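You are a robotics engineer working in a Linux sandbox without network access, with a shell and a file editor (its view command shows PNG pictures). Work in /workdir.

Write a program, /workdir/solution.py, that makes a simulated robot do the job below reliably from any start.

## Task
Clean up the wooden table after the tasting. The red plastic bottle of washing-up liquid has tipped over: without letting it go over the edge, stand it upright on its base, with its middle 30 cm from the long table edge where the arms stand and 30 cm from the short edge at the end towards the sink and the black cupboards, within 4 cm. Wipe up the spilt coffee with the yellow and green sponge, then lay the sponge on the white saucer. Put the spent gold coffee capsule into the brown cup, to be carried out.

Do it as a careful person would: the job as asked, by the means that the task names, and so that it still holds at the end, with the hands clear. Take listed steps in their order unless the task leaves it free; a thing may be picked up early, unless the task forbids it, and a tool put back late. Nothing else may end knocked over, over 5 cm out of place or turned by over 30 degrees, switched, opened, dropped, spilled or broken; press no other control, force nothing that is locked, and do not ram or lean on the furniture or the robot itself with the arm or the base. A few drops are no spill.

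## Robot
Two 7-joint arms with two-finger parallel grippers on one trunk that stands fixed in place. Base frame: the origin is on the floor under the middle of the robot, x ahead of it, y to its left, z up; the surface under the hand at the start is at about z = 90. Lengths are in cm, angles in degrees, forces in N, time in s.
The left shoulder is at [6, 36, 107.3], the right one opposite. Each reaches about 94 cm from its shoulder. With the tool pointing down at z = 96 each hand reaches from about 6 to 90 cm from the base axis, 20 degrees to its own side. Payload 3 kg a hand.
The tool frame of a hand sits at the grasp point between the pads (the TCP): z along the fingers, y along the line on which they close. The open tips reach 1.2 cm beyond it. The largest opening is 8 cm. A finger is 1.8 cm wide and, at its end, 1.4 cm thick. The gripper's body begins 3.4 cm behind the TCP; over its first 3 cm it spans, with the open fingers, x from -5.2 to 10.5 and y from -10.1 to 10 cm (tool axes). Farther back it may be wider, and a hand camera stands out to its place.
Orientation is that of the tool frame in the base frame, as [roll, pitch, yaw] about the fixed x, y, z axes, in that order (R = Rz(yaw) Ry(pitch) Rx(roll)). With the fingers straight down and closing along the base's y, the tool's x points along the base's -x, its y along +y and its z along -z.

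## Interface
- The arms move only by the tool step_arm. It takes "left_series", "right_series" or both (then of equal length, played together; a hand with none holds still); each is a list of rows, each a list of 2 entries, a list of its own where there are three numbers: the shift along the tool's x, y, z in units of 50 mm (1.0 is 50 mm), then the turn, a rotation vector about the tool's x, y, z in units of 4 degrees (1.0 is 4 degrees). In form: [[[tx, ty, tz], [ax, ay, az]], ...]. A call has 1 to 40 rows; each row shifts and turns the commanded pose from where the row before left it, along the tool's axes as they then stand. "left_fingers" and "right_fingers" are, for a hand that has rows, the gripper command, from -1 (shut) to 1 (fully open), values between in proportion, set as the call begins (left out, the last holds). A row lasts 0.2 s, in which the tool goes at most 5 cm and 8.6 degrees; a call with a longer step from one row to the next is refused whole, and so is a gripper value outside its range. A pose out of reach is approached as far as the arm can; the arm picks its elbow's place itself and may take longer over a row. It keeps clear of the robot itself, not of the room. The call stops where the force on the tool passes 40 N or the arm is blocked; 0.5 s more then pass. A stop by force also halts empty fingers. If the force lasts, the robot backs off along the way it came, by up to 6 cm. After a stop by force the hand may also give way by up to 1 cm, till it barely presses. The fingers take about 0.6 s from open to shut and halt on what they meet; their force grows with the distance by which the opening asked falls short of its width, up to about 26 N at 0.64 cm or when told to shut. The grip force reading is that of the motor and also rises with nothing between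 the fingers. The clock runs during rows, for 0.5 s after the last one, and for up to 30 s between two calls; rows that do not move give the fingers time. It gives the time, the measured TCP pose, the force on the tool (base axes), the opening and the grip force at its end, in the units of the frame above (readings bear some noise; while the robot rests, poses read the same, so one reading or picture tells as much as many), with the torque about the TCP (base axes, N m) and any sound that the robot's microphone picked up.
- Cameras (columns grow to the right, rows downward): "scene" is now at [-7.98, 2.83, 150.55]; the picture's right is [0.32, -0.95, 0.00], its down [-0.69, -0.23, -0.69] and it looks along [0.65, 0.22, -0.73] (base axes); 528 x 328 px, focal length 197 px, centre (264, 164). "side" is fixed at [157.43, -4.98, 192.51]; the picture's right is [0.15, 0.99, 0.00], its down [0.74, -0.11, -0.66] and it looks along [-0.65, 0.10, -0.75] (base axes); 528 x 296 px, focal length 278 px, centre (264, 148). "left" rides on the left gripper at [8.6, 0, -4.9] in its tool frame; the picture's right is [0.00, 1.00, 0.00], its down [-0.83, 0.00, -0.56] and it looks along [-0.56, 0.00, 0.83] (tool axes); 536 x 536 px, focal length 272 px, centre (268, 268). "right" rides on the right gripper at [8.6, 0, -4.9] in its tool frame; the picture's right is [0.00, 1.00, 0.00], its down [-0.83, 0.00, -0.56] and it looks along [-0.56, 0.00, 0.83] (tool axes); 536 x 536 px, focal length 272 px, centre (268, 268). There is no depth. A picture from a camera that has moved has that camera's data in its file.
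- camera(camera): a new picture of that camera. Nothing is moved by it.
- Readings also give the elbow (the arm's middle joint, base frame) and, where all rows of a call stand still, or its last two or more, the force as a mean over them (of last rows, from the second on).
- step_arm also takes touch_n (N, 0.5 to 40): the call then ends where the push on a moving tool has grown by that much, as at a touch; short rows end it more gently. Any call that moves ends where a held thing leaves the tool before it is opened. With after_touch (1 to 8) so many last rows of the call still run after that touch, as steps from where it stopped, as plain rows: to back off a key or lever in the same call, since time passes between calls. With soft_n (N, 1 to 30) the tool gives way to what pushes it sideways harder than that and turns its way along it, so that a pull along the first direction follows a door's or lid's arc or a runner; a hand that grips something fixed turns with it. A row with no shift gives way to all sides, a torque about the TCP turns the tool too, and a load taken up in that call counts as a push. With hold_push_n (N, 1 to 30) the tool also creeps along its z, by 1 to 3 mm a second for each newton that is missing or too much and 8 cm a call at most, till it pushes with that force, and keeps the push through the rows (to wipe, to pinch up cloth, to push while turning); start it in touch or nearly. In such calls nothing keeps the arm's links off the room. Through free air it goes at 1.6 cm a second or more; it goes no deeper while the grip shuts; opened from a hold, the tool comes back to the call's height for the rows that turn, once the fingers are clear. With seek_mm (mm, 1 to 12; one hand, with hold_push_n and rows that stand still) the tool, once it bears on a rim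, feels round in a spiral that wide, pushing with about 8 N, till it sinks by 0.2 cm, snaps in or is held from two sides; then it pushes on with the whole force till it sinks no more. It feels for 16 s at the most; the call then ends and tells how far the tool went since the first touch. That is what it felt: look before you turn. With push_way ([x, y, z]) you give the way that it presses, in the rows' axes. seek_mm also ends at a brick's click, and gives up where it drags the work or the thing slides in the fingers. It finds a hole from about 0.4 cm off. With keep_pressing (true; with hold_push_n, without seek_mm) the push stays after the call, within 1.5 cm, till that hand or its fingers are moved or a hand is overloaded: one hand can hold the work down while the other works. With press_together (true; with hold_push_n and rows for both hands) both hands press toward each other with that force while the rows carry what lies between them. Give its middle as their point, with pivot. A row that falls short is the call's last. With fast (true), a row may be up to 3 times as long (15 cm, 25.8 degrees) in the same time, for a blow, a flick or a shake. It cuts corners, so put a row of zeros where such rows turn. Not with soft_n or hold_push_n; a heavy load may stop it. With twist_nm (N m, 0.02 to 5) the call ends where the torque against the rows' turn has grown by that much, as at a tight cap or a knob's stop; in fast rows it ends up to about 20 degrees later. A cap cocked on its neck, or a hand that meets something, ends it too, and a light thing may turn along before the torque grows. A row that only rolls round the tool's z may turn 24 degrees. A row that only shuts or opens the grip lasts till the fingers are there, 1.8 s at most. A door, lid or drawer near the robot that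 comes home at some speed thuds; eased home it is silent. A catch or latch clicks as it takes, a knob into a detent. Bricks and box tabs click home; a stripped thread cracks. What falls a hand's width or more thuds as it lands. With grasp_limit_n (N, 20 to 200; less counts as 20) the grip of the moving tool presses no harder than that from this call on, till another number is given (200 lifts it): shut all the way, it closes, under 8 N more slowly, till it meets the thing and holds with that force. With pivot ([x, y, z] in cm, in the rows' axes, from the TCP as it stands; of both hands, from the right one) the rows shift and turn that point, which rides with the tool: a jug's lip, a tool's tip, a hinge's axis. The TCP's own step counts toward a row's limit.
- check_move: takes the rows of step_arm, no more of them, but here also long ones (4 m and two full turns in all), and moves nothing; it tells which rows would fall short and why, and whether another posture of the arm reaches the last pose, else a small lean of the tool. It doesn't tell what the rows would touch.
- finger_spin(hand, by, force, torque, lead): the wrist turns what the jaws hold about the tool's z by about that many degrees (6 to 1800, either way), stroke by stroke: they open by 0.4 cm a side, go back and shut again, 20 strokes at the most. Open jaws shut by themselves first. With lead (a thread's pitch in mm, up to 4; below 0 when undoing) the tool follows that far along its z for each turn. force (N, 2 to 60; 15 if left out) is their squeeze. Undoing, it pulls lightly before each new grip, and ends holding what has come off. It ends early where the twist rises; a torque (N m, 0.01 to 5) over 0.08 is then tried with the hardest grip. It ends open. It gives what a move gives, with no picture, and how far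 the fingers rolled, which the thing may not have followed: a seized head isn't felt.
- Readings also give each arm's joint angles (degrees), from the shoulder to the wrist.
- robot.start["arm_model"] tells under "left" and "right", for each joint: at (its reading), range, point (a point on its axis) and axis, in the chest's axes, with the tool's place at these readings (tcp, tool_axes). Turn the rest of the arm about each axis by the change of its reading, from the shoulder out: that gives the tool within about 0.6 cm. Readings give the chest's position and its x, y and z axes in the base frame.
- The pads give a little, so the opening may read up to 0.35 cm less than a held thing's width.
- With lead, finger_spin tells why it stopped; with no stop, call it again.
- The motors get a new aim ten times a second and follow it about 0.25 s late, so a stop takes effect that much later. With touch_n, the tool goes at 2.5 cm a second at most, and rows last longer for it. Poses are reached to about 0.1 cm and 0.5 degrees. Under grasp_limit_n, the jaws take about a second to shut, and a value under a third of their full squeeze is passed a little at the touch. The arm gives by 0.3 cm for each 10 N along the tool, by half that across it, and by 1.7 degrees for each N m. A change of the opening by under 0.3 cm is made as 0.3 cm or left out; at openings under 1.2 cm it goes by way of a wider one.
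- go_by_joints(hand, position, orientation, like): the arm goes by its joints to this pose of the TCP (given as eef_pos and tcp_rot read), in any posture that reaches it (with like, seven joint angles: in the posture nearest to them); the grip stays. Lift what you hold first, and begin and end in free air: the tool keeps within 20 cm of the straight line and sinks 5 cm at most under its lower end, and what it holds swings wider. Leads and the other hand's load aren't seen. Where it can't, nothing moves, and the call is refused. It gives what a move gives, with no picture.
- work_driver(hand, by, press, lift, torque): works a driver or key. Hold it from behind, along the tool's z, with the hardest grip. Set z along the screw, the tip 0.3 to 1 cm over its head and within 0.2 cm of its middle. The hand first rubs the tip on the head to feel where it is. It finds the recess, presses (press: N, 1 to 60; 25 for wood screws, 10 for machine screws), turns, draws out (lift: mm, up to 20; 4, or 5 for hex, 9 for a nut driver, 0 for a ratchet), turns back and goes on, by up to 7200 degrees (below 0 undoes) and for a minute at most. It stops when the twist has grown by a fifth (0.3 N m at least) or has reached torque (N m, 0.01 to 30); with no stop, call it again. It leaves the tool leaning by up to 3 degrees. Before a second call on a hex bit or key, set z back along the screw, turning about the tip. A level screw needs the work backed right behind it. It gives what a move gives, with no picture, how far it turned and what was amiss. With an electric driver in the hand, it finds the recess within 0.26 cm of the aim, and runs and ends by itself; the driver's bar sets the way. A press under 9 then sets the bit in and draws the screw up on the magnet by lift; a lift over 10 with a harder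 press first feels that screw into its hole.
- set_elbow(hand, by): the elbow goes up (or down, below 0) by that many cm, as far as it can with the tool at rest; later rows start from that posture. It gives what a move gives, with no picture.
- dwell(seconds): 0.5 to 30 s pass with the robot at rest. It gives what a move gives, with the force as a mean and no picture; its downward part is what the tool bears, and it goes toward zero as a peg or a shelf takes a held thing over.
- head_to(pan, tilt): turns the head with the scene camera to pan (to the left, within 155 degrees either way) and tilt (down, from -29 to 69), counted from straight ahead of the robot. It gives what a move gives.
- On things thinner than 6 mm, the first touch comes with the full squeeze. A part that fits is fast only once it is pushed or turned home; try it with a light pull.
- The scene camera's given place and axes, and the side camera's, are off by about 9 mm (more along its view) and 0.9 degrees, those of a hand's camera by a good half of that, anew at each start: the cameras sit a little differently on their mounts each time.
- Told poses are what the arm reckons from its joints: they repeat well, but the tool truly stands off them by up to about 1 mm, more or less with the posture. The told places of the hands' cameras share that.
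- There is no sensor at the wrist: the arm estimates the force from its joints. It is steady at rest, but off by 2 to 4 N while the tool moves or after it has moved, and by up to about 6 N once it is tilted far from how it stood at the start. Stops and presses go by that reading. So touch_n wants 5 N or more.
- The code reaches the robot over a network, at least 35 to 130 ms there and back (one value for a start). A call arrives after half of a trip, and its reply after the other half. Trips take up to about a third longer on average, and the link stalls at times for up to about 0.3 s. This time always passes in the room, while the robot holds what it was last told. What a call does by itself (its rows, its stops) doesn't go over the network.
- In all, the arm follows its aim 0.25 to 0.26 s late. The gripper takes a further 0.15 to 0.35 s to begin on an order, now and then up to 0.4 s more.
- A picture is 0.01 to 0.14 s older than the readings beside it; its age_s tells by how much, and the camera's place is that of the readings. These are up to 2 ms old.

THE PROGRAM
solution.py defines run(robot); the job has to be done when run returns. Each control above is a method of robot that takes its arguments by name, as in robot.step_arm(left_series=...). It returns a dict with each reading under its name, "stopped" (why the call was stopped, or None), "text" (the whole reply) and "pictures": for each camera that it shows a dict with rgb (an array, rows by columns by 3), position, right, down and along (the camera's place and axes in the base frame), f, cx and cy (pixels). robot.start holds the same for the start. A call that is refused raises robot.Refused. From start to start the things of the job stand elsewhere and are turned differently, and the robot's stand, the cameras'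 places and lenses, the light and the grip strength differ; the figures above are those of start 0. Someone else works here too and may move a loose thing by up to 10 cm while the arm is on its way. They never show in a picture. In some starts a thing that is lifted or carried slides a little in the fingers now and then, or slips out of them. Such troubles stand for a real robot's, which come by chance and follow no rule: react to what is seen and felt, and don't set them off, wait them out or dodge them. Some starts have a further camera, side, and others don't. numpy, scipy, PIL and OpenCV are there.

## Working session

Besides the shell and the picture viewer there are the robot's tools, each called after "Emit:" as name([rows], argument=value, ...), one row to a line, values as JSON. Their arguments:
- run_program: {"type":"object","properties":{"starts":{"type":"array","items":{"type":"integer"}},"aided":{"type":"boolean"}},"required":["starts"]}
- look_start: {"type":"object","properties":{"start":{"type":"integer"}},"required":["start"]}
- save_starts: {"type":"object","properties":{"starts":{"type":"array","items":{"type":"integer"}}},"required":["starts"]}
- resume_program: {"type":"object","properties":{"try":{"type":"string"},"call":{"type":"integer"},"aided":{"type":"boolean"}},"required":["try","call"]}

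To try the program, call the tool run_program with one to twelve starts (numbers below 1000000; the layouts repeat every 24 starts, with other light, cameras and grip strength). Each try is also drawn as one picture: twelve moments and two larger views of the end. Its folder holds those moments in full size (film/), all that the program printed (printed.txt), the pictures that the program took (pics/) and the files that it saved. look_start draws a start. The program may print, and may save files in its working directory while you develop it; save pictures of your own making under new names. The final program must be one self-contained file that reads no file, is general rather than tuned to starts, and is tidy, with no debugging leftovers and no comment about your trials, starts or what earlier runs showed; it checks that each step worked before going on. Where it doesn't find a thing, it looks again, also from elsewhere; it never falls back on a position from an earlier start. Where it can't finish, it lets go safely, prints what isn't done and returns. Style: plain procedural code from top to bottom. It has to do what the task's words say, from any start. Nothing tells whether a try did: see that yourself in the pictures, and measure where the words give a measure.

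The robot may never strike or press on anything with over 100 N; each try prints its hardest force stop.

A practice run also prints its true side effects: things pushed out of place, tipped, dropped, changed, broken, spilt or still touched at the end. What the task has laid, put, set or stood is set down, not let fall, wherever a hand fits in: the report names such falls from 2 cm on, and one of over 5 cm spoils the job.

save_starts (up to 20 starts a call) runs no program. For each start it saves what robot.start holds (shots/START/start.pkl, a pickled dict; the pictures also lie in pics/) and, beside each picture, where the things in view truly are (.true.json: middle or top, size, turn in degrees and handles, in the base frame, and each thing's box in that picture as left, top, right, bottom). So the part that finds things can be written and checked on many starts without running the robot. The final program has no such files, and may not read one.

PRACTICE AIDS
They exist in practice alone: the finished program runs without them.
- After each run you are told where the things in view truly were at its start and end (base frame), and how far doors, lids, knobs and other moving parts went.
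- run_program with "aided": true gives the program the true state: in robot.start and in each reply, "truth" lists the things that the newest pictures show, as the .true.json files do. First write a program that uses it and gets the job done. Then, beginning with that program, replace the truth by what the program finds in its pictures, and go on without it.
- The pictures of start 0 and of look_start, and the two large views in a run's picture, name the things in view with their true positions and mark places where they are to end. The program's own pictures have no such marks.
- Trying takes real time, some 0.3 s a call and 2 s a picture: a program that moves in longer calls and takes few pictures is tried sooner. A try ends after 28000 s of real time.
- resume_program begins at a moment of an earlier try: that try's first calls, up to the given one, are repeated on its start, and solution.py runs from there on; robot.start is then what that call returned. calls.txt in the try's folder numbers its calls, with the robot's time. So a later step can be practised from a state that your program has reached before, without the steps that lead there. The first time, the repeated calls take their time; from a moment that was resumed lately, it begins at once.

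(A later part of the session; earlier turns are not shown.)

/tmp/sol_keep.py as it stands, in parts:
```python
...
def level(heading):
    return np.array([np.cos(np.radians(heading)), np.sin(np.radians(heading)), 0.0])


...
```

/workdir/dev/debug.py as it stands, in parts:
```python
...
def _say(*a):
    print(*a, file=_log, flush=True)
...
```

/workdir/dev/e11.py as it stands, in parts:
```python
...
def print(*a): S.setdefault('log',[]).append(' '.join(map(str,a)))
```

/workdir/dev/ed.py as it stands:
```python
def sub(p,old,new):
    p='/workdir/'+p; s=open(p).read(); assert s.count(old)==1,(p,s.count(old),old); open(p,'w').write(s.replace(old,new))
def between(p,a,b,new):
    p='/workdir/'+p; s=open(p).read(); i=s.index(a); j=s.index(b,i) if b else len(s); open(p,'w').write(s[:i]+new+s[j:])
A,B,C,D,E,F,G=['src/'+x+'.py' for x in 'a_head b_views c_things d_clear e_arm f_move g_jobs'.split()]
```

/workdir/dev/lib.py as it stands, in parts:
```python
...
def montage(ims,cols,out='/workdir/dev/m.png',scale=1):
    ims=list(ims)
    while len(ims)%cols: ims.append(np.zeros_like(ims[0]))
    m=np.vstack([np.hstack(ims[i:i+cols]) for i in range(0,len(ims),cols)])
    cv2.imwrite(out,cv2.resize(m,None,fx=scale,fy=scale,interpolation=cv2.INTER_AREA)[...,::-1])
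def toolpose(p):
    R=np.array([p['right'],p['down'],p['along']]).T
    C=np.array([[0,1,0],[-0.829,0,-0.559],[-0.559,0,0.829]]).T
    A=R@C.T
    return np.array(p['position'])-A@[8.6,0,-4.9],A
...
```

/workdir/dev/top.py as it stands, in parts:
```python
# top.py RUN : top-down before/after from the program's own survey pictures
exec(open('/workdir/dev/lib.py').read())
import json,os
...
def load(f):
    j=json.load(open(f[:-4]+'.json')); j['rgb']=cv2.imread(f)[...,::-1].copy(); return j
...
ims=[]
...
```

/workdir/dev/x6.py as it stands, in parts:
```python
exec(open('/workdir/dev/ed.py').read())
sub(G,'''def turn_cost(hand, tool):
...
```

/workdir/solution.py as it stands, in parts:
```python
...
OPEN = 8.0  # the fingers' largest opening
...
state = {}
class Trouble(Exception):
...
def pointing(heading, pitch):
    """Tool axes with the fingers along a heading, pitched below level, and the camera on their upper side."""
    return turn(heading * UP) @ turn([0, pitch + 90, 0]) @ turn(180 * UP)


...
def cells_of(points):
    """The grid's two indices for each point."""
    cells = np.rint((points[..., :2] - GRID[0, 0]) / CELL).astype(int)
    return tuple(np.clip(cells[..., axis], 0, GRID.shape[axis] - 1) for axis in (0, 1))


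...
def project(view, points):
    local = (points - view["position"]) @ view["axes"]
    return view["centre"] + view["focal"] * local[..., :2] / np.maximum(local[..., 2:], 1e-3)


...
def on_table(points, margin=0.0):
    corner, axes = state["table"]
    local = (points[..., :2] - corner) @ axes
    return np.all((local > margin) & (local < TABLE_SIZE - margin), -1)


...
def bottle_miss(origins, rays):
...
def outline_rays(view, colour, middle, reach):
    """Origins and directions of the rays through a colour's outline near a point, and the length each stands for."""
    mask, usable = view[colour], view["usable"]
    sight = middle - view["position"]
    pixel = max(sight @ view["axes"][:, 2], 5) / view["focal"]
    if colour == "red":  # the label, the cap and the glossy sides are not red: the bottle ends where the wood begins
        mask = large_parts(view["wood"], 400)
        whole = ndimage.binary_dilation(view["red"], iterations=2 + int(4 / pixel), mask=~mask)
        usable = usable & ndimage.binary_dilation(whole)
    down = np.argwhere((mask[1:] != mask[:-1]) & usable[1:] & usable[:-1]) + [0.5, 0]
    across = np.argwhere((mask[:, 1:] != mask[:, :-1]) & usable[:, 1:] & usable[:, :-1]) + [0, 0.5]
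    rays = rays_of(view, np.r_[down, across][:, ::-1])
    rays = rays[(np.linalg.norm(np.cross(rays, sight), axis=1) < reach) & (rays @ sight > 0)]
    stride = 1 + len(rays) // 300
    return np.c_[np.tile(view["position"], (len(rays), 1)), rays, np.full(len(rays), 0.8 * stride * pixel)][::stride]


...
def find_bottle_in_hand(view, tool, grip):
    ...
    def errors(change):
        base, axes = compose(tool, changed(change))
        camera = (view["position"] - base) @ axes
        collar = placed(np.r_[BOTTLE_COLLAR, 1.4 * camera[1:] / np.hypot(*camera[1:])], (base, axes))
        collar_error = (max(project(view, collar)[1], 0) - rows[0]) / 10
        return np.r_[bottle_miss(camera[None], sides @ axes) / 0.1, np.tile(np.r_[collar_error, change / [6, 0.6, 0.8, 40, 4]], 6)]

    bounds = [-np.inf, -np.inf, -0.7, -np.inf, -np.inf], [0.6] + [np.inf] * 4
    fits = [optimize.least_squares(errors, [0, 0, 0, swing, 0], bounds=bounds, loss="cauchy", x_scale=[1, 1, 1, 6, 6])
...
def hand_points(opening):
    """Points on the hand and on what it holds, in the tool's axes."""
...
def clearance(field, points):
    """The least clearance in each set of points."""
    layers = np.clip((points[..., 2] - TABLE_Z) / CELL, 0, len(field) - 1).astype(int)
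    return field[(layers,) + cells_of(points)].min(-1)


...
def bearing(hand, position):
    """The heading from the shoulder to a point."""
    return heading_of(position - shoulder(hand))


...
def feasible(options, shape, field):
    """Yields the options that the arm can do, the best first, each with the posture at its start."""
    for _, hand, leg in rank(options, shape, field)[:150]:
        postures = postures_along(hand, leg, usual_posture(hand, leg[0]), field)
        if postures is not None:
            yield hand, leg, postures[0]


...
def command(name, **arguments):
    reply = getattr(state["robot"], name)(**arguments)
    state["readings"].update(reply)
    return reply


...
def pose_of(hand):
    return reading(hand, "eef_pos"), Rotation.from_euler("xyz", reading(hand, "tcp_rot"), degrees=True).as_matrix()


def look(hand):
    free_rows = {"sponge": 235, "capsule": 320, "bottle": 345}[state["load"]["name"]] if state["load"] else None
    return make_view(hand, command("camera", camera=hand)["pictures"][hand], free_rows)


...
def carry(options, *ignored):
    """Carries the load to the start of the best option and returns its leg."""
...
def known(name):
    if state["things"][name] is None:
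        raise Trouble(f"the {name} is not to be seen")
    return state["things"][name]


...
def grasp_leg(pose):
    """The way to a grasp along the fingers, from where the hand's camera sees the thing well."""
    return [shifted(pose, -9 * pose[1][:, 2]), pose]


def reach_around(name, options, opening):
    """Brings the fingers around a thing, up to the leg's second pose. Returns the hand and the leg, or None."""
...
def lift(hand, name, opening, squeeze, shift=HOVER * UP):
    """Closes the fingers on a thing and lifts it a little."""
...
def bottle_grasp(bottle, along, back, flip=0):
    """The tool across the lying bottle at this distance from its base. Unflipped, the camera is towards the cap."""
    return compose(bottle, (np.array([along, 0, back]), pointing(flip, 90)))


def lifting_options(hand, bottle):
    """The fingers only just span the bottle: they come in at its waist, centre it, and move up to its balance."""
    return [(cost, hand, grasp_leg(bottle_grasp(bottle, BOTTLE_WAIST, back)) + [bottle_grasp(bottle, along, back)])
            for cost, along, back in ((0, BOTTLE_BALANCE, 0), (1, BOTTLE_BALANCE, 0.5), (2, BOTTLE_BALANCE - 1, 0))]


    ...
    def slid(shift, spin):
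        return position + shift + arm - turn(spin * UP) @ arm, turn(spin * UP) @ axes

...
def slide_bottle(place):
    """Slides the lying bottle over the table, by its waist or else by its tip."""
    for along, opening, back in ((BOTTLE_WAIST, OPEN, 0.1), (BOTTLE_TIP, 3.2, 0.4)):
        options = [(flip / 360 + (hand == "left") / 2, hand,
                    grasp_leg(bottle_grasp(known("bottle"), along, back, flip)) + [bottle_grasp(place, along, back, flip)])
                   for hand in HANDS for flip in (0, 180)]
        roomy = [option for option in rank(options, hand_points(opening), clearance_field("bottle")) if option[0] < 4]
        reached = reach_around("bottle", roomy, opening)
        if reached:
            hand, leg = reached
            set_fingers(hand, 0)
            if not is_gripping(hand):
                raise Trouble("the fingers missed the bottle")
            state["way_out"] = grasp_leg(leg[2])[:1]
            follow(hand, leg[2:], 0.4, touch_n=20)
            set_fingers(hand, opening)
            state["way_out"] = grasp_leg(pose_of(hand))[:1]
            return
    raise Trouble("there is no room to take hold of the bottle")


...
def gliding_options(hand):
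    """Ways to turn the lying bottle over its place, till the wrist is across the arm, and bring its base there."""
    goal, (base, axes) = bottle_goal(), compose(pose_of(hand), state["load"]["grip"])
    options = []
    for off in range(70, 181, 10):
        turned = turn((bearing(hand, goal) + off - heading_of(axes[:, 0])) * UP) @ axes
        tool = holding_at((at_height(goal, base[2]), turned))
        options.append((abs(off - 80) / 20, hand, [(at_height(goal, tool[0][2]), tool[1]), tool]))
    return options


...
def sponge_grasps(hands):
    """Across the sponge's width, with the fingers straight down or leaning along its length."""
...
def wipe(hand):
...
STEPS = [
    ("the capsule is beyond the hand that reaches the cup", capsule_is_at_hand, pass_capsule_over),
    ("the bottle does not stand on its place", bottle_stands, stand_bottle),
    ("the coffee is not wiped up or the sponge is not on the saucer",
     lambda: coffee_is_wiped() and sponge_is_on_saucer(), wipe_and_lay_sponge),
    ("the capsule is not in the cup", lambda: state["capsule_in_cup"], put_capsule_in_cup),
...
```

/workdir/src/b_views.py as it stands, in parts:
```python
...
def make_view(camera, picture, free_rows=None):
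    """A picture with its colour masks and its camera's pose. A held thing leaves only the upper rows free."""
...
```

View /workdir/dev/m.png

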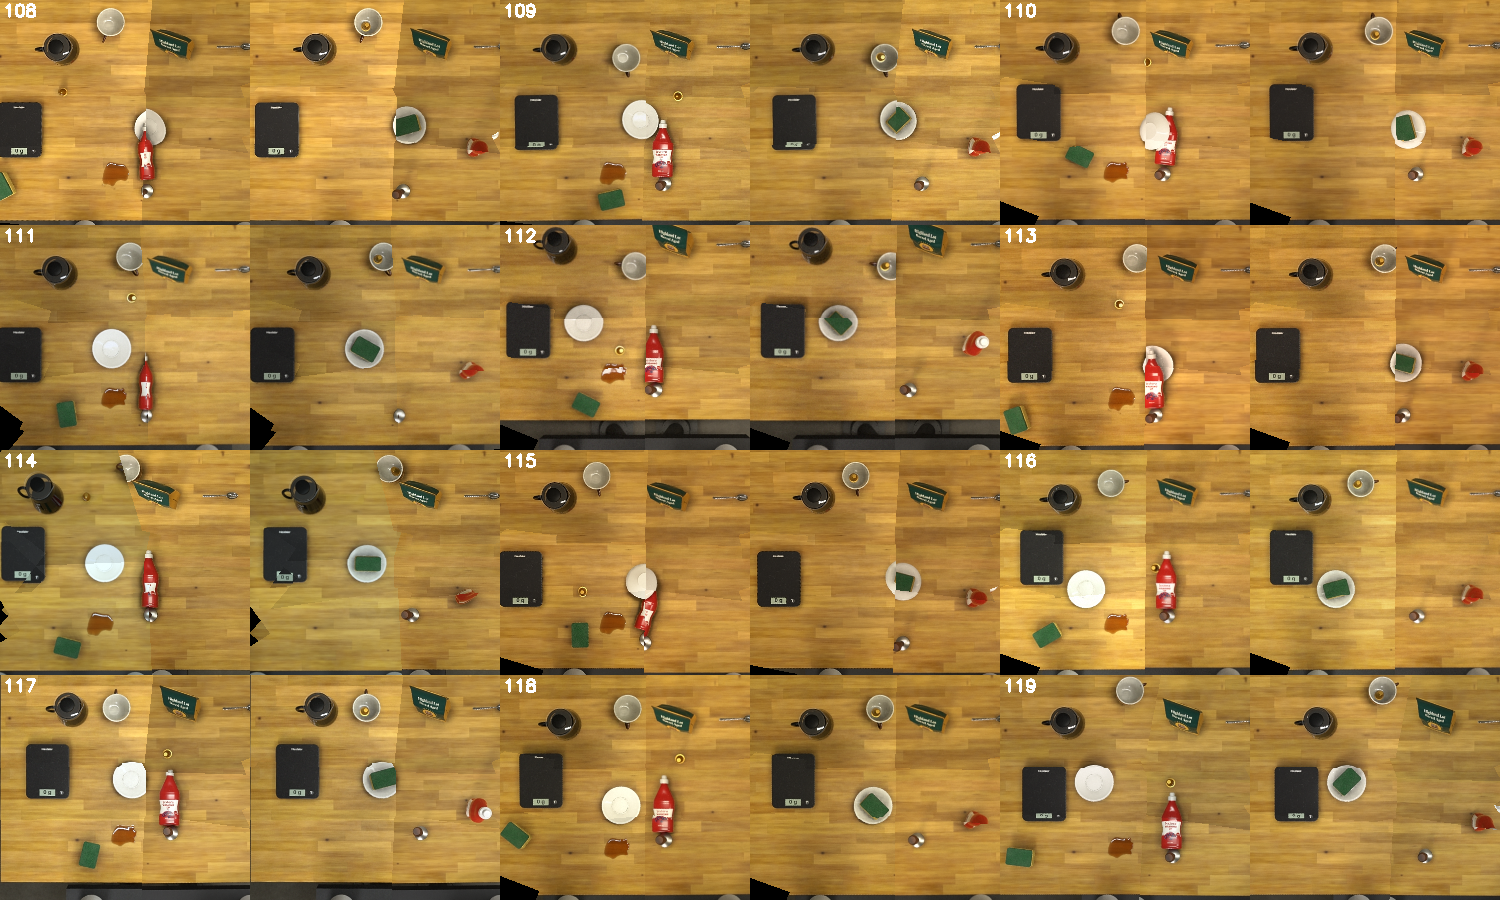

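```bash
cd /workdir && awk 'length>120{print FILENAME": "FNR": "length": "$0}' src/*.py; python3 - <<'EOF'
import ast,re,collections
s=open('/workdir/solution.py').read(); t=ast.parse(s)
names=collections.Counter(n.id for n in ast.walk(t) if isinstance(n,ast.Name) and isinstance(n.ctx,ast.Load))
for n in t.body:
    if isinstance(n,(ast.FunctionDef,ast.ClassDef)) and not names[n.name]: print('unused',n.name)
    if isinstance(n,ast.Assign):
        for x in ast.walk(n.targets[0]):
            if isinstance(x,ast.Name) and not names[x.id]: print('unused',x.id)
for f in ast.walk(t):
    if isinstance(f,ast.FunctionDef):
        L={n.id for n in ast.walk(f) if isinstance(n,ast.Name) and isinstance(n.ctx,ast.Load)}
        S={n.id for n in ast.walk(f) if isinstance(n,ast.Name) and isinstance(n.ctx,ast.Store)}|{a.arg for a in f.args.args}
        if S-L-{'_'}: print(f.name,S-L-{'_'})
print([l.strip() for l in s.split('\n') if 'print(' in l]); print(re.findall(r'open\(|truth|pickle',s))
EOF
python3 -m pyflakes solution.py 2>&1 | head
```

```text
src/c_things.py: 189: 131:         return np.r_[bottle_miss(camera[None], sides @ axes) / 0.1, np.tile(np.r_[collar_error, change / [6, 0.6, 0.8, 40, 4]], 6)]
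src/f_move.py: 136: 123:     """For work close to the other arm's shoulder, that arm faces the spot, as it is slimmest so, and holds its hand up."""
src/g_jobs.py: 194: 122:         free = on_table(way, 4).all() and clearance(field, way).min() > 0 and not state["coffee"][cells_of(way[-1])].any()
src/g_jobs.py: 205: 123:                     grasp_leg(bottle_grasp(known("bottle"), along, back, flip)) + [bottle_grasp(place, along, back, flip)])
src/g_jobs.py: 225: 125:     options = [(abs(off) / 90, hand, grasp_leg((cap, pointing(bearing(hand, cap) + off, 90)))) for off in range(-90, 91, 45)]
unused run
['print(trouble)', 'print("Not done: the table is not to be seen.")', 'print(f"Looking again: {trouble}.")', 'print("Not done: " + "; ".join(undone) + "." if undone else "All done.")']
[]
python3.13: No module named pyflakes
```

```bash
cd /workdir && cat > dev/e1.py <<'EOF'
exec(open('/workdir/dev/ed.py').read())
sub(C,'''        collar_error = (max(project(view, collar)[1], 0) - rows[0]) / 10
        return np.r_[bottle_miss(camera[None], sides @ axes) / 0.1, np.tile(np.r_[collar_error, change / [6, 0.6, 0.8, 40, 4]], 6)]
''','''        collar_error = (max(project(view, collar)[1], 0) - rows[0]) / 10
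        others = np.r_[collar_error, change / [6, 0.6, 0.8, 40, 4]]
        return np.r_[bottle_miss(camera[None], sides @ axes) / 0.1, np.tile(others, 6)]
''')
sub(F,'''"""For work close to the other arm's shoulder, that arm faces the spot, as it is slimmest so, and holds its hand up."""''',
'''"""For work close to the other arm's shoulder, that arm holds its hand up and turns its slim side to the spot."""''')
sub(G,'''        free = on_table(way, 4).all() and clearance(field, way).min() > 0 and not state["coffee"][cells_of(way[-1])].any()
        if free and all(any(feasible(lifting_options(hand, slid(shift, spin + off))[:1], hand_points(OPEN), field - 2))
                        for off in (-12, 12)):
''','''        if not on_table(way, 4).all() or clearance(field, way).min() <= 0 or state["coffee"][cells_of(way[-1])].any():
            continue
        if all(any(feasible(lifting_options(hand, slid(shift, spin + off))[:1], hand_points(OPEN), field - 2))
               for off in (-12, 12)):
''')
sub(G,'''        options = [(flip / 360 + (hand == "left") / 2, hand,
                    grasp_leg(bottle_grasp(known("bottle"), along, back, flip)) + [bottle_grasp(place, along, back, flip)])
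                   for hand in HANDS for flip in (0, 180)]
''','''        options = []
        for hand, flip in itertools.product(HANDS, (0, 180)):
            first, last = [bottle_grasp(pose, along, back, flip) for pose in (known("bottle"), place)]
            options.append((flip / 360 + (hand == "left") / 2, hand, grasp_leg(first) + [last]))
''')
sub(G,'''    options = [(abs(off) / 90, hand, grasp_leg((cap, pointing(bearing(hand, cap) + off, 90)))) for off in range(-90, 91, 45)]
''','''    options = [(abs(off) / 90, hand, grasp_leg((cap, pointing(bearing(hand, cap) + off, 90))))
               for off in range(-90, 91, 45)]
''')
sub(G,'''        print(trouble)
''','''        print(f"Setting it down on the spot: {trouble}.")
''')
sub(C,'''    if colour == "red":  # the label''','''    if colour == "red":  # the label''')
EOF
python3 dev/e1.py; bash dev/build.sh; awk 'length>120{print FILENAME": "FNR": "length": "$0}' src/*.py; grep -n -B3 -A1 '^# -------' solution.py | head -60; cat dev/build.sh
```

```text
1485 solution.py
47-    """A step did not go as planned."""
48-
49-
50:# ---------------------------------------------------------------- geometry
51-
--
116-    return (np.hypot(*np.meshgrid(steps, steps)) <= radius + 1e-6).astype(np.uint8)
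117-
118-
119:# ---------------------------------------------------------------- pictures
120-
--
243-            apply_mount(view)
244-
245-
246:# ---------------------------------------------------------------- the table
247-
--
276-    return np.all((local > margin) & (local < TABLE_SIZE - margin), -1)
277-
278-
279:# ---------------------------------------------------------------- finding things
280-#
--
523-    return max(areas) > 2.5
524-
525-
526:# ---------------------------------------------------------------- keeping clear
527-
--
631-    return field[(layers,) + cells_of(points)].min(-1)
632-
633-
634:# ---------------------------------------------------------------- the arms' geometry
635-
--
697-    return (middles[:, None] + 7 * ball / np.linalg.norm(ball, axis=1, keepdims=True)).reshape(-1, 3)
698-
699-
700:# ---------------------------------------------------------------- planning
701-#
--
773-    return None
774-
775-
776:# ---------------------------------------------------------------- moving
777-
--
943-    raise Trouble(f"there is no clear way for the {state['load']['name']}")
944-
945-
946:# ---------------------------------------------------------------- looking round
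947-
--
1005-    return [compose(now, compose(inverse(before), pose)) for pose in leg]
1006-
1007-
1008:# ---------------------------------------------------------------- taking and setting down
1009-
--
#!/bin/bash
# usage: build.sh [debug]
cd /workdir; cat src/[a-g]_*.py > solution.py
if [ -n "$1" ]; then cat dev/debug.py >> solution.py; fi
python3 -m py_compile solution.py && wc -l solution.py
```

Emit:
run_program(starts=[120,121,122,123,124,125,126,127,128,129,130,131])

```text
start 120: the program ran to its end; ended at 370 s after 188 calls; force stops 0; side effects: none; picture: runs/040_start120/film.png
truly, at the start (base frame, cm): washing-up liquid middle [49.9, 13.1, 92.5], turned -91.0 degrees; tasting table top [70.0, 22.4, 90.0], turned -90.0 degrees; sponge middle [29.1, 53.3, 91.6]; saucer middle [77.1, 35.9, 91.0], turned -176.0 degrees; coffee capsule middle [63.7, 10.3, 91.3], turned 37.0 degrees; coffee cup middle [98.1, 22.7, 92.9], turned 102.0 degrees; kitchen scale tare button middle [51.4, 57.5, 91.9], slid to -0.0 (shut 0.0, open 0.2); tamper middle [35.9, 13.0, 94.1], turned -90.0 degrees; kitchen scale middle [60.0, 63.0, 90.9], turned -90.0 degrees
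truly, at the end (base frame, cm): washing-up liquid middle [49.6, -7.6, 101.2], turned 7.0 degrees; tasting table top [70.0, 22.4, 90.0], turned -90.0 degrees; sponge middle [77.2, 35.7, 92.7]; saucer middle [77.1, 35.9, 91.0], turned -176.0 degrees; coffee capsule middle [98.5, 23.4, 92.0], turned 25.0 degrees; coffee cup middle [98.1, 22.7, 92.9], turned 102.0 degrees; kitchen scale tare button middle [51.4, 57.5, 91.9], slid to -0.0 (shut 0.0, open 0.2)
truly, parts that move: kitchen scale tare button slides from 0 (shut) to 2 (open) mm: -0 at the start, -0 to -0 on the way, -0 at the end
Looking again: the bottle is not in the hand.
Looking again: the capsule is not in the hand.
All done.

start 121: the program ran to its end; ended at 380 s after 189 calls; force stops 0; side effects: none; picture: runs/040_start121/film.png
truly, at the start (base frame, cm): washing-up liquid middle [45.9, 6.8, 92.5], turned -91.0 degrees; tasting table top [70.0, 12.4, 90.0], turned -90.0 degrees; sponge middle [29.7, 57.1, 91.6]; saucer middle [55.2, 33.2, 91.0], turned -118.0 degrees; coffee capsule middle [62.1, 15.3, 91.3], turned -116.0 degrees; coffee cup middle [96.0, 21.3, 92.9], turned -142.0 degrees; tamper middle [31.9, 6.7, 94.1], turned -90.0 degrees; kitchen scale tare button middle [47.4, 51.2, 91.9], slid to -0.0 (shut 0.0, open 0.2); kitchen scale middle [56.0, 56.7, 90.9], turned -90.0 degrees
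truly, at the end (base frame, cm): washing-up liquid middle [49.9, -18.1, 101.2], turned -10.0 degrees; tasting table top [70.0, 12.4, 90.0], turned -90.0 degrees; sponge middle [55.4, 32.9, 92.7]; saucer middle [55.2, 33.2, 91.0], turned -118.0 degrees; coffee capsule middle [95.2, 20.3, 92.0], turned -104.0 degrees; coffee cup middle [96.0, 21.3, 92.9], turned -142.0 degrees; kitchen scale tare button middle [47.4, 51.2, 91.9], slid to -0.0 (shut 0.0, open 0.2)
truly, parts that move: kitchen scale tare button slides from 0 (shut) to 2 (open) mm: -0 at the start, -0 to -0 on the way, -0 at the end
Looking again: the bottle is not in the hand.
Looking again: the capsule is not in the hand.
All done.

start 122: the program ran to its end; ended at 268 s after 130 calls; force stops 0; side effects: none; picture: runs/040_start122/film.png
truly, at the start (base frame, cm): washing-up liquid middle [50.9, 2.0, 92.5], turned -91.0 degrees; tasting table top [75.0, 7.5, 90.0], turned -90.0 degrees; sponge middle [34.9, 53.4, 91.6]; saucer middle [65.4, 18.9, 91.0], turned 83.0 degrees; coffee capsule middle [95.7, 21.8, 91.3], turned -72.0 degrees; coffee cup middle [91.2, 7.3, 92.9], turned -164.0 degrees; tamper middle [36.9, 1.9, 94.1], turned -90.0 degrees; kitchen scale tare button middle [52.4, 46.4, 91.9], slid to -0.0 (shut 0.0, open 0.2)
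truly, at the end (base frame, cm): washing-up liquid middle [54.6, -22.7, 101.2], turned -17.0 degrees; tasting table top [75.0, 7.5, 90.0], turned -90.0 degrees; sponge middle [65.4, 18.7, 92.7]; saucer middle [65.4, 18.9, 91.0], turned 83.0 degrees; coffee capsule middle [90.2, 6.9, 92.0], turned -90.0 degrees; coffee cup middle [91.2, 7.3, 92.9], turned -164.0 degrees
truly, parts that move: kitchen scale tare button slides from 0 (shut) to 2 (open) mm: -0 at the start, -0 to -0 on the way, -0 at the end
All done.

start 123: the program ran to its end; ended at 322 s after 158 calls; force stops 0; side effects: saucer was pushed out of place; picture: runs/040_start123/film.png
truly, at the start (base frame, cm): washing-up liquid middle [52.8, 17.9, 92.5], turned -115.0 degrees; tasting table top [70.0, 32.4, 90.0], turned -90.0 degrees; sponge middle [24.9, 66.3, 91.6]; saucer middle [57.3, 22.8, 93.5], turned -3.0 degrees; coffee capsule middle [77.0, 21.8, 91.3], turned 127.0 degrees; coffee cup middle [100.6, 32.5, 92.9], turned 179.0 degrees; tamper middle [34.6, 23.0, 94.1], turned -90.0 degrees; kitchen scale tare button middle [50.0, 67.5, 91.9], slid to -0.0 (shut 0.0, open 0.2)
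truly, at the end (base frame, cm): washing-up liquid middle [50.0, 2.1, 101.2], turned 13.0 degrees; tasting table top [70.0, 32.4, 90.0], turned -90.0 degrees; sponge middle [57.8, 22.4, 93.6]; saucer middle [57.8, 22.7, 91.0], turned 5.0 degrees; coffee capsule middle [99.0, 32.5, 92.0], turned 112.0 degrees; coffee cup middle [100.6, 32.5, 92.9], turned 179.0 degrees; kitchen scale tare button middle [50.0, 67.5, 91.9], slid to -0.0 (shut 0.0, open 0.2)
truly, parts that move: kitchen scale tare button slides from 0 (shut) to 2 (open) mm: -0 at the start, -0 to -0 on the way, -0 at the end
All done.

start 124: the program ran to its end; ended at 265 s after 129 calls; force stops 0; side effects: none; picture: runs/040_start124/film.png
truly, at the start (base frame, cm): washing-up liquid middle [55.2, 3.1, 92.5], turned -91.0 degrees; tasting table top [70.0, 12.5, 90.0], turned -90.0 degrees; sponge middle [42.7, 41.2, 91.6]; saucer middle [62.8, 22.6, 91.0], turned -53.0 degrees; coffee capsule middle [71.4, 39.4, 91.3], turned -38.0 degrees; coffee cup middle [91.0, 17.8, 92.9], turned 123.0 degrees; kitchen scale tare button middle [56.7, 47.5, 91.9], slid to -0.0 (shut 0.0, open 0.2); tamper middle [41.2, 3.0, 94.1], turned -90.0 degrees; kitchen scale middle [65.3, 53.0, 90.9], turned -90.0 degrees
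truly, at the end (base frame, cm): washing-up liquid middle [50.0, -17.8, 101.2], turned -10.0 degrees; tasting table top [70.0, 12.5, 90.0], turned -90.0 degrees; sponge middle [62.5, 22.5, 92.7]; saucer middle [62.8, 22.6, 91.0], turned -54.0 degrees; coffee capsule middle [89.9, 18.8, 92.0], turned -125.0 degrees; coffee cup middle [91.0, 17.8, 92.9], turned 123.0 degrees
truly, parts that move: kitchen scale tare button slides from 0 (shut) to 2 (open) mm: -0 at the start, -0 to -0 on the way, -0 at the end
All done.

start 125: the program ran to its end; ended at 276 s after 129 calls; force stops 0; side effects: none; picture: runs/040_start125/film.png
truly, at the start (base frame, cm): washing-up liquid middle [55.5, -36.9, 92.5], turned -91.0 degrees; tasting table top [70.0, -27.5, 90.0], turned -90.0 degrees; sponge middle [25.1, -3.8, 91.6]; saucer middle [65.9, -12.4, 91.0], turned -109.0 degrees; coffee capsule middle [83.9, -15.6, 91.3], turned -117.0 degrees; coffee cup middle [99.4, -19.4, 92.9], turned 156.0 degrees; tamper middle [41.5, -37.0, 94.1], turned -90.0 degrees; kitchen scale tare button middle [57.0, 7.5, 91.9], slid to -0.0 (shut 0.0, open 0.2); kitchen scale middle [65.6, 13.0, 90.9], turned -90.0 degrees
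truly, at the end (base frame, cm): washing-up liquid middle [50.1, -57.8, 101.2], turned -62.0 degrees; tasting table top [70.0, -27.5, 90.0], turned -90.0 degrees; sponge middle [66.1, -12.4, 92.7]; saucer middle [65.9, -12.4, 91.0], turned -109.0 degrees; coffee capsule middle [98.7, -19.0, 92.0], turned -124.0 degrees; coffee cup middle [99.4, -19.4, 92.9], turned 156.0 degrees; tamper middle [41.5, -37.0, 94.1], turned -90.0 degrees
truly, parts that move: kitchen scale tare button slides from 0 (shut) to 2 (open) mm: -0 at the start, -0 to -0 on the way, -0 at the end
All done.

start 126: the program ran to its end; ended at 521 s after 254 calls; force stops 0; side effects: none; picture: runs/040_start126/film.png
truly, at the start (base frame, cm): washing-up liquid middle [58.9, -7.1, 92.5], turned -90.0 degrees; tasting table top [70.0, 2.4, 90.0], turned -90.0 degrees; sponge middle [44.1, 38.5, 91.6]; saucer middle [56.2, 10.0, 91.0], turned -79.0 degrees; coffee capsule middle [75.7, -49.9, 91.3], turned 47.0 degrees; coffee cup middle [94.2, 6.8, 92.9], turned -108.0 degrees; kitchen scale tare button middle [58.2, 37.5, 91.9], slid to -0.0 (shut 0.0, open 0.2); tamper middle [42.8, -7.0, 94.1], turned -90.0 degrees; kitchen scale middle [66.8, 43.0, 90.9], turned -90.0 degrees
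truly, at the end (base frame, cm): washing-up liquid middle [49.8, -27.5, 101.2], turned -16.0 degrees; tasting table top [70.0, 2.4, 90.0], turned -90.0 degrees; sponge middle [56.2, 9.9, 92.7]; saucer middle [56.2, 10.0, 91.0], turned -79.0 degrees; coffee capsule middle [93.6, 5.7, 92.0], turned 76.0 degrees; coffee cup middle [94.2, 6.8, 92.9], turned -108.0 degrees
truly, parts that move: kitchen scale tare button slides from 0 (shut) to 2 (open) mm: -0 at the start, -0 to -0 on the way, -0 at the end
Looking again: the capsule is not in the hand.
Looking again: the bottle is not in the hand.
Looking again: the bottle is not in the hand.
All done.

start 127: the program ran to its end; ended at 355 s after 167 calls; force stops 0; side effects: none; picture: runs/040_start127/film.png
truly, at the start (base frame, cm): washing-up liquid middle [49.7, -16.9, 92.5], turned -91.0 degrees; tasting table top [70.0, -7.6, 90.0], turned -90.0 degrees; sponge middle [24.7, 34.6, 91.6]; saucer middle [64.9, 10.8, 91.0], turned 91.0 degrees; coffee capsule middle [75.8, 6.9, 91.3], turned 84.0 degrees; coffee cup middle [91.5, -4.1, 92.9], turned 22.0 degrees; kitchen scale tare button middle [51.2, 27.5, 91.9], slid to -0.0 (shut 0.0, open 0.2); kitchen scale middle [59.8, 33.0, 90.9], turned -90.0 degrees; server lid middle [88.3, 23.3, 101.7], turned -86.0 degrees; tamper middle [35.7, -17.0, 94.1], turned -90.0 degrees
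truly, at the end (base frame, cm): washing-up liquid middle [50.0, -37.8, 101.2], turned -35.0 degrees; tasting table top [70.0, -7.6, 90.0], turned -90.0 degrees; sponge middle [57.3, 14.5, 92.7]; saucer middle [57.4, 14.7, 91.0], turned 96.0 degrees; coffee capsule middle [93.3, -3.6, 92.0], turned 50.0 degrees; coffee cup middle [91.5, -4.1, 92.9], turned 22.0 degrees
truly, parts that move: kitchen scale tare button slides from 0 (shut) to 2 (open) mm: -0 at the start, -0 to -0 on the way, -0 at the end
Looking again: the sponge did not come to rest where it should.
All done.

start 128: the program ran to its end; ended at 346 s after 162 calls; force stops 0; side effects: none; picture: runs/040_start128/film.png
truly, at the start (base frame, cm): washing-up liquid middle [50.9, 1.6, 92.5], turned -91.0 degrees; tasting table top [75.0, 7.5, 90.0], turned -90.0 degrees; sponge middle [47.9, 36.2, 91.6]; saucer middle [74.5, 29.6, 91.0], turned 167.0 degrees; coffee capsule middle [68.9, 6.0, 91.3], turned 120.0 degrees; coffee cup middle [95.2, 22.0, 92.9], turned 175.0 degrees; kitchen scale tare button middle [52.4, 46.0, 91.9], slid to -0.0 (shut 0.0, open 0.2); kitchen scale middle [61.0, 51.5, 90.9], turned -90.0 degrees; tamper middle [36.9, 1.5, 94.1], turned -90.0 degrees
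truly, at the end (base frame, cm): washing-up liquid middle [54.7, -22.7, 101.2], turned -10.0 degrees; tasting table top [75.0, 7.5, 90.0], turned -90.0 degrees; sponge middle [74.6, 29.1, 92.7]; saucer middle [74.5, 29.4, 91.0], turned 167.0 degrees; coffee capsule middle [93.4, 21.9, 92.0], turned 172.0 degrees; coffee cup middle [95.2, 21.9, 92.9], turned 174.0 degrees
truly, parts that move: kitchen scale tare button slides from 0 (shut) to 2 (open) mm: -0 at the start, -0 to -0 on the way, -0 at the end
Looking again: the bottle is not in the hand.
All done.

start 129: the program ran to its end; ended at 331 s after 156 calls; force stops 0; side effects: none; picture: runs/040_start129/film.png
truly, at the start (base frame, cm): washing-up liquid middle [48.9, 3.1, 92.5], turned -91.0 degrees; tasting table top [70.0, 12.5, 90.0], turned -90.0 degrees; sponge middle [38.7, 56.2, 91.6]; saucer middle [60.6, 16.6, 91.0], turned 15.0 degrees; coffee capsule middle [76.7, 39.6, 91.3], turned 177.0 degrees; coffee cup middle [99.5, 21.3, 92.9], turned -128.0 degrees; kitchen scale tare button middle [50.4, 47.5, 91.9], slid to -0.0 (shut 0.0, open 0.2); kitchen scale middle [59.0, 53.0, 90.9], turned -90.0 degrees; tamper middle [34.9, 3.0, 94.1], turned -90.0 degrees; server lid middle [88.3, 43.3, 101.7], turned -86.0 degrees
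truly, at the end (base frame, cm): washing-up liquid middle [49.7, -17.9, 101.2], turned -10.0 degrees; tasting table top [70.0, 12.5, 90.0], turned -90.0 degrees; sponge middle [60.1, 16.7, 92.7]; saucer middle [60.4, 16.8, 91.0], turned 15.0 degrees; coffee capsule middle [99.6, 20.1, 92.0], turned 164.0 degrees; coffee cup middle [99.5, 21.3, 92.9], turned -128.0 degrees; kitchen scale tare button middle [50.4, 47.5, 91.9], slid to -0.0 (shut 0.0, open 0.2)
truly, parts that move: kitchen scale tare button slides from 0 (shut) to 2 (open) mm: -0 at the start, -0 to -0 on the way, -0 at the end
Looking again: the capsule is not in the hand.
All done.

start 130: the program ran to its end; ended at 475 s after 229 calls; force stops 0; side effects: none; picture: runs/040_start130/film.png
truly, at the start (base frame, cm): washing-up liquid middle [53.6, 3.1, 92.5], turned -91.0 degrees; tasting table top [70.0, 12.4, 90.0], turned -90.0 degrees; sponge middle [39.3, 36.6, 91.6]; saucer middle [59.9, 32.9, 91.0], turned 111.0 degrees; coffee capsule middle [78.4, 22.7, 91.3], turned 15.0 degrees; coffee cup middle [99.0, 15.6, 92.9], turned -157.0 degrees; kitchen scale tare button middle [55.1, 47.5, 91.9], slid to -0.0 (shut 0.0, open 0.2); kitchen scale middle [63.7, 53.0, 90.9], turned -90.0 degrees; tamper middle [39.6, 3.0, 94.1], turned -90.0 degrees
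truly, at the end (base frame, cm): washing-up liquid middle [49.7, -17.9, 101.2], turned -6.0 degrees; tasting table top [70.0, 12.4, 90.0], turned -90.0 degrees; sponge middle [60.0, 32.9, 92.7]; saucer middle [59.9, 32.9, 91.0], turned 111.0 degrees; coffee capsule middle [97.7, 14.7, 92.0], turned 13.0 degrees; coffee cup middle [99.0, 15.6, 92.9], turned -157.0 degrees
truly, parts that move: kitchen scale tare button slides from 0 (shut) to 2 (open) mm: -0 at the start, -0 to -0 on the way, -0 at the end
Looking again: the bottle is not in the hand.
Looking again: the bottle is not in the hand.
Looking again: the bottle is not in the hand.
All done.

start 131: the program ran to its end; ended at 328 s after 159 calls; force stops 0; side effects: none; picture: runs/040_start131/film.png
truly, at the start (base frame, cm): washing-up liquid middle [57.3, 0.2, 92.5], turned -106.0 degrees; tasting table top [80.0, 7.5, 90.0], turned -90.0 degrees; sponge middle [44.0, 61.5, 91.6]; saucer middle [68.7, 8.3, 91.0], turned 156.0 degrees; coffee capsule middle [89.5, -7.4, 91.3], turned 61.0 degrees; coffee cup middle [96.8, 9.2, 92.9], turned -157.0 degrees; tamper middle [42.0, 1.2, 94.1], turned -90.0 degrees; kitchen scale tare button middle [57.4, 45.7, 91.9], slid to -0.0 (shut 0.0, open 0.2); kitchen scale middle [66.0, 51.2, 90.9], turned -90.0 degrees
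truly, at the end (base frame, cm): washing-up liquid middle [59.8, -22.8, 101.2], turned -19.0 degrees; tasting table top [80.0, 7.5, 90.0], turned -90.0 degrees; sponge middle [68.6, 8.1, 92.7]; saucer middle [68.7, 8.3, 91.0], turned 156.0 degrees; coffee capsule middle [95.9, 8.7, 92.0], turned 99.0 degrees; coffee cup middle [96.8, 9.2, 92.9], turned -157.0 degrees
truly, parts that move: kitchen scale tare button slides from 0 (shut) to 2 (open) mm: -0 at the start, -0 to -0 on the way, -0 at the end
All done.
```

```bash
cd /workdir && python3 dev/top.py 040 && cp dev/m.png dev/m2.png && ls runs/040_start127/pics/*.png | xargs -n1 basename | tr '\n' ' ' && python3 - <<'EOF'
exec(open('/workdir/dev/lib.py').read())
import os
F=sorted(f for f in glob.glob('/workdir/runs/040_start127/pics/*.png') if 'left' in f and not os.path.basename(f).startswith('000'))
F=F[6:16]; ims=[]
for f in F:
    im=cv2.imread(f)[...,::-1].copy(); cv2.putText(im,os.path.basename(f),(5,30),0,1,(255,255,255),2); ims.append(im)
montage(ims,5,scale=0.5)
EOF
```

```text
000_left.png 000_right.png 000_scene.png 000_side.png 005_left.png 007_left.png 009_left.png 013_right.png 015_right.png 018_right.png 025_right.png 034_right.png 041_right.png 045_right.png 056_left.png 058_left.png 061_left.png 064_right.png 067_right.png 069_right.png 077_right.png 095_right.png 098_right.png 114_left.png 116_left.png 118_left.png 122_right.png 124_right.png 126_right.png 133_right.png 141_right.png 152_left.png 154_left.png 156_left.png 159_right.png 161_right.png 164_right.png 169_right.png 177_right.png 180_right.png 189_left.png 192_left.png 194_left.png 197_right.png 199_right.png 201_right.png 
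```

View /workdir/dev/m.png

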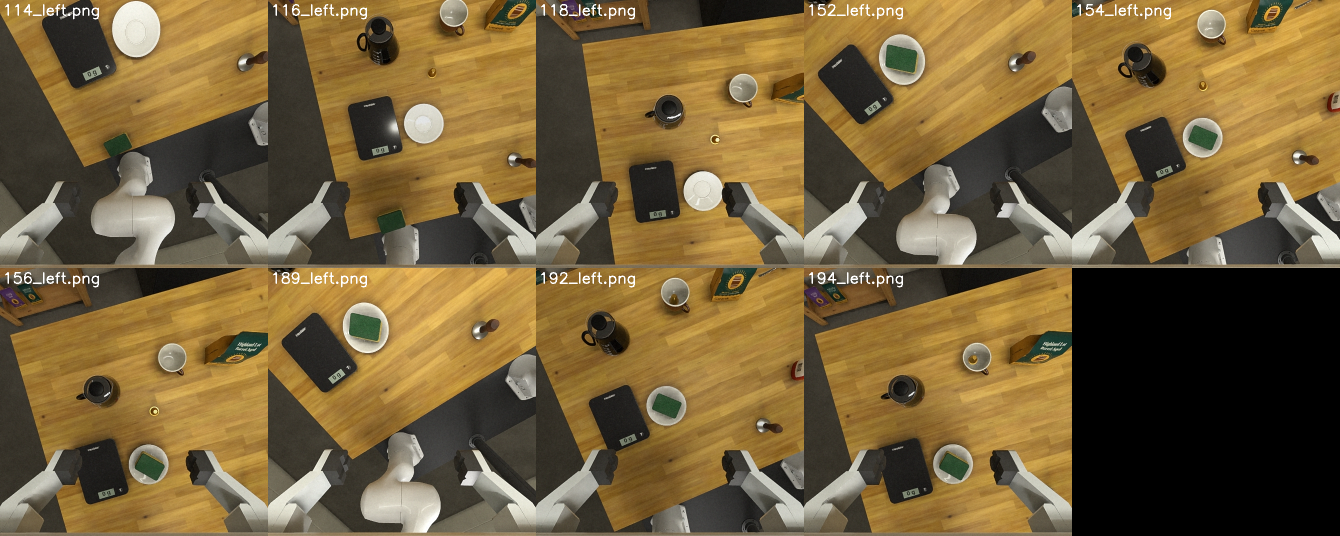

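View /workdir/dev/m2.png

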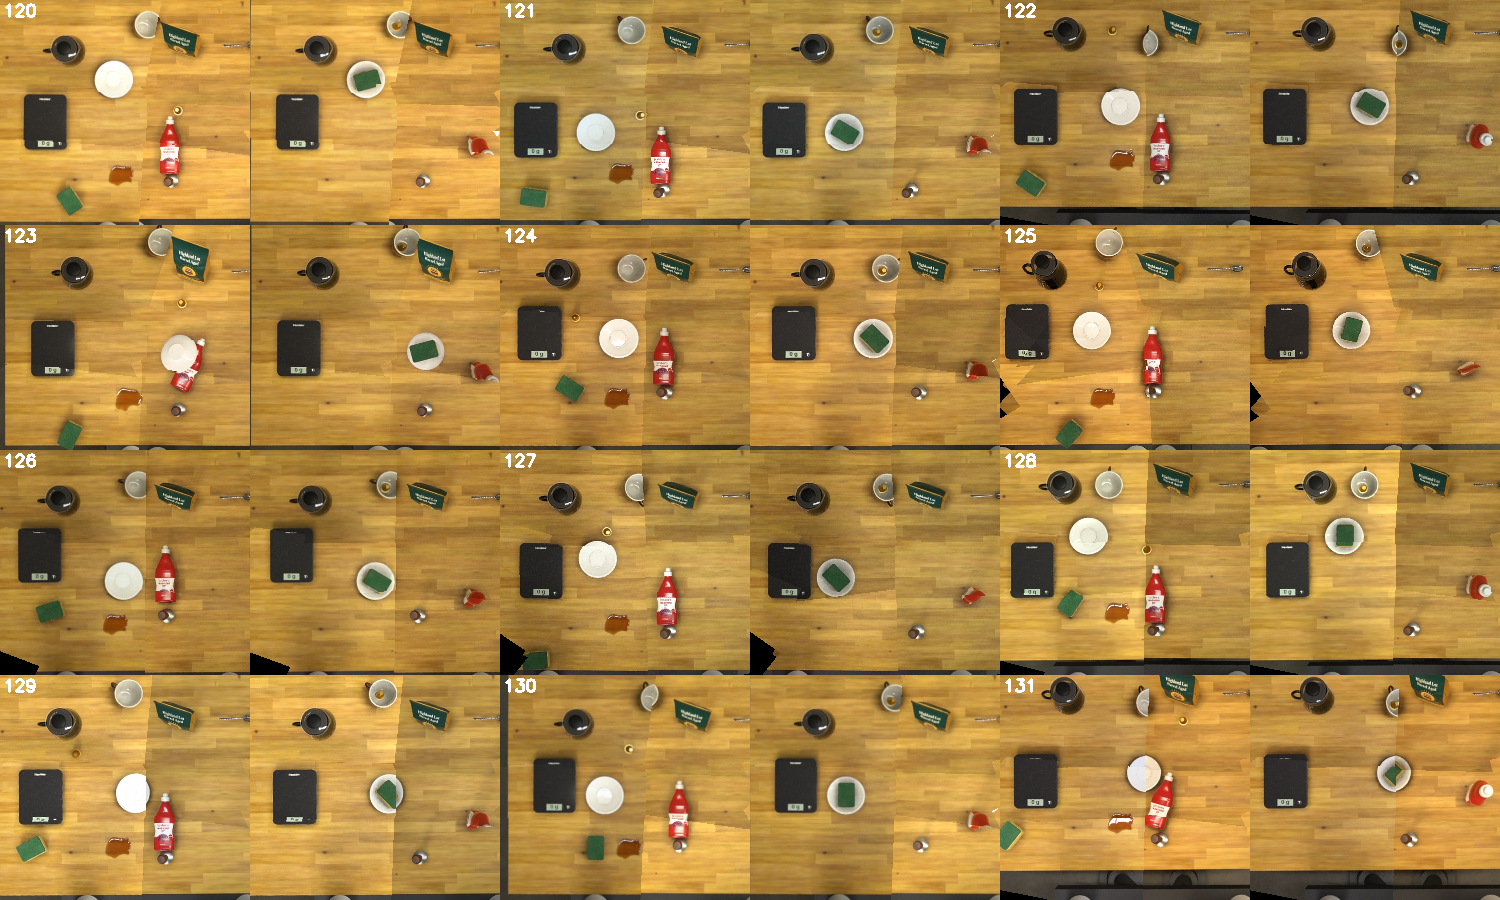

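```bash
cd /workdir && python3 - <<'EOF'
exec(open('/workdir/dev/lib.py').read())
import os,json
state.update(mounts={},load=None)
ims=[]
for n in ('069','095','098','141'):
    f='/workdir/runs/040_start127/pics/%s_right.png'%n
    j=json.load(open(f[:-4]+'.json')); j['rgb']=cv2.imread(f)[...,::-1].copy(); v=make_view('right',j); im=j['rgb'].copy()
    for c,col in (([64.9,10.8,92],(255,0,0)),([57.4,14.7,92],(0,0,255))):
        p=project(v,np.array(c)+7.45*np.array([level(h) for h in range(0,360,10)])); 
        for q in p: cv2.circle(im,tuple(np.clip(np.rint(q),-99,999).astype(int).tolist()),2,col,-1)
    cv2.putText(im,n,(5,30),0,1,(255,255,255),2); ims.append(im)
montage(ims,4,scale=0.6)
EOF
```

```text
(no output)
```

View /workdir/dev/m.png

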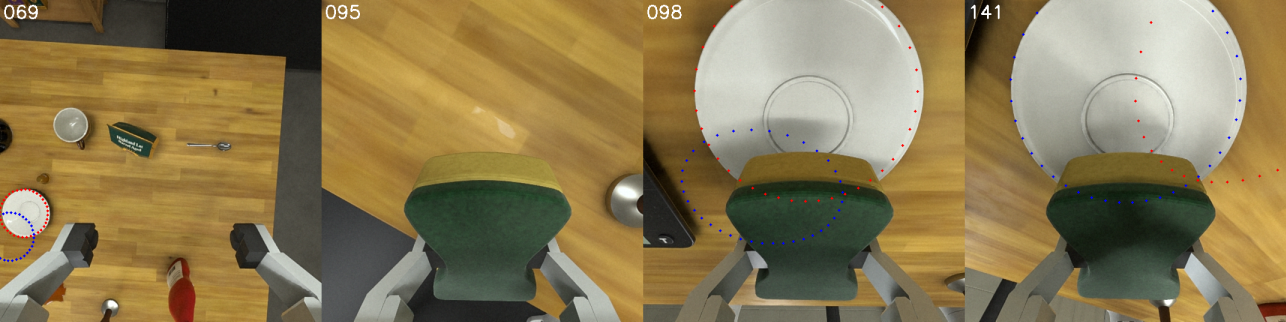

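```bash
cd /workdir && python3 - <<'EOF'
exec(open('/workdir/dev/lib.py').read())
import os,json
state.update(mounts={},load=None)
ims=[]
for d in sorted(glob.glob('/workdir/runs/040_start*')+glob.glob('/workdir/runs/038_start*')):
    for f in sorted(glob.glob(d+'/pics/*.png')):
        j=json.load(open(f[:-4]+'.json'))
        if 'left' not in f and 'right' not in f: continue
        p,R=toolpose(j)
        if abs(p[2]-99)<0.6 and abs(np.degrees(np.arctan2(-R[2,2],R[2,0]))-58)<2:
            im=cv2.imread(f)[...,::-1][100:290,150:390].copy(); cv2.putText(im,d.split('start')[1],(5,20),0,0.6,(255,255,255),2); ims.append(im)
montage(ims,6,scale=1)
EOF
```

```text
(no output)
```

View /workdir/dev/m.png

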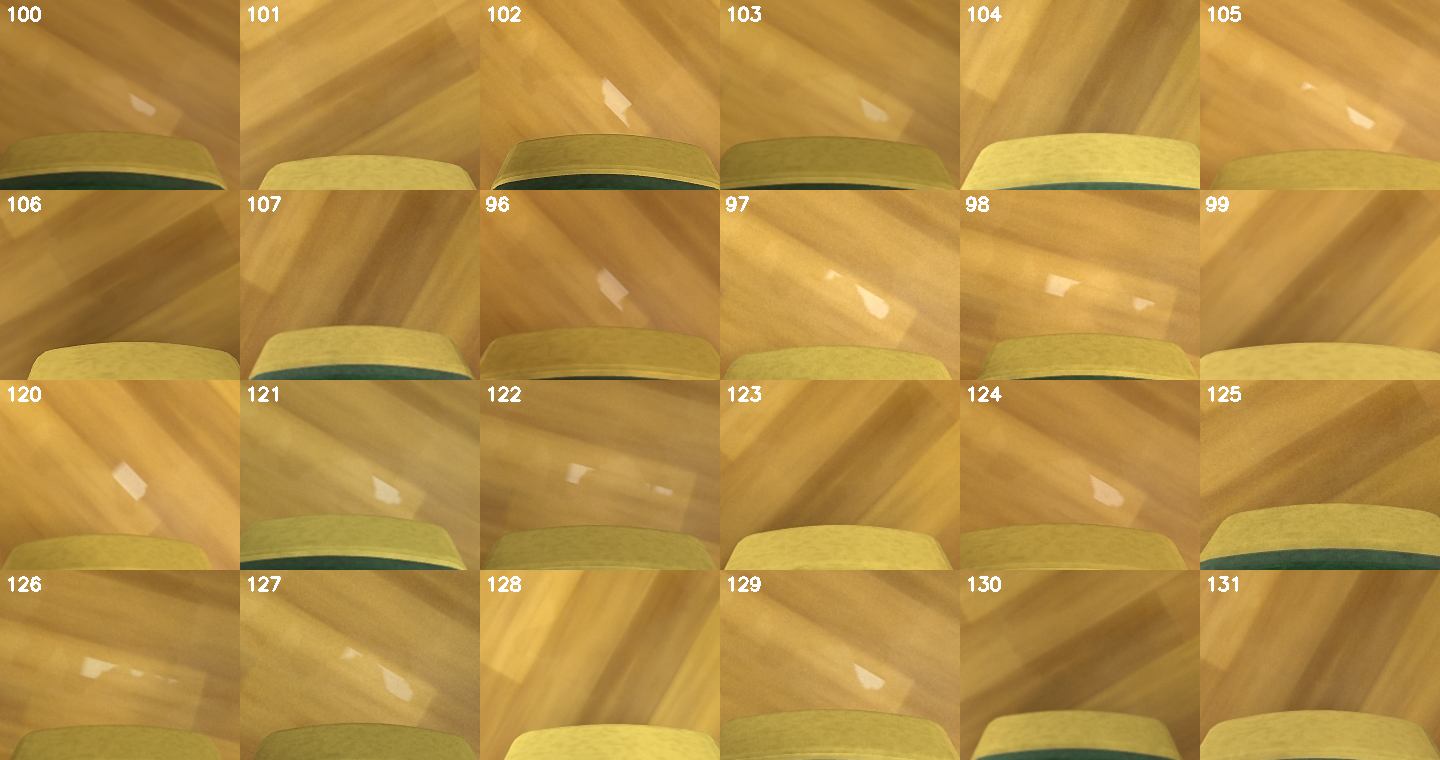

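```bash
cd /workdir && cp solution.py dev/solution_040.py && bash dev/build.sh debug && cat >> solution.py <<'EOF'

def exper():
    reached = reach_around("sponge", sponge_grasps(HANDS), 7.8)
    hand = reached[0]
    lift(hand, "sponge", 4.2, 200)
    wipe(hand)
    pose = pose_of(hand)
    for s in (10, 30):
        command("dwell", seconds=s); look(hand)
    for k in range(3):
        state["coffee"] = state["spill"].copy()
        wipe(hand)
        carry([(0, hand, [pose])]); look(hand)
    _say(list(_truth))
    state["done"] = True
STEPS[:] = [("x", lambda: "done" in state, exper)]
EOF
```

```text
1559 solution.py
```

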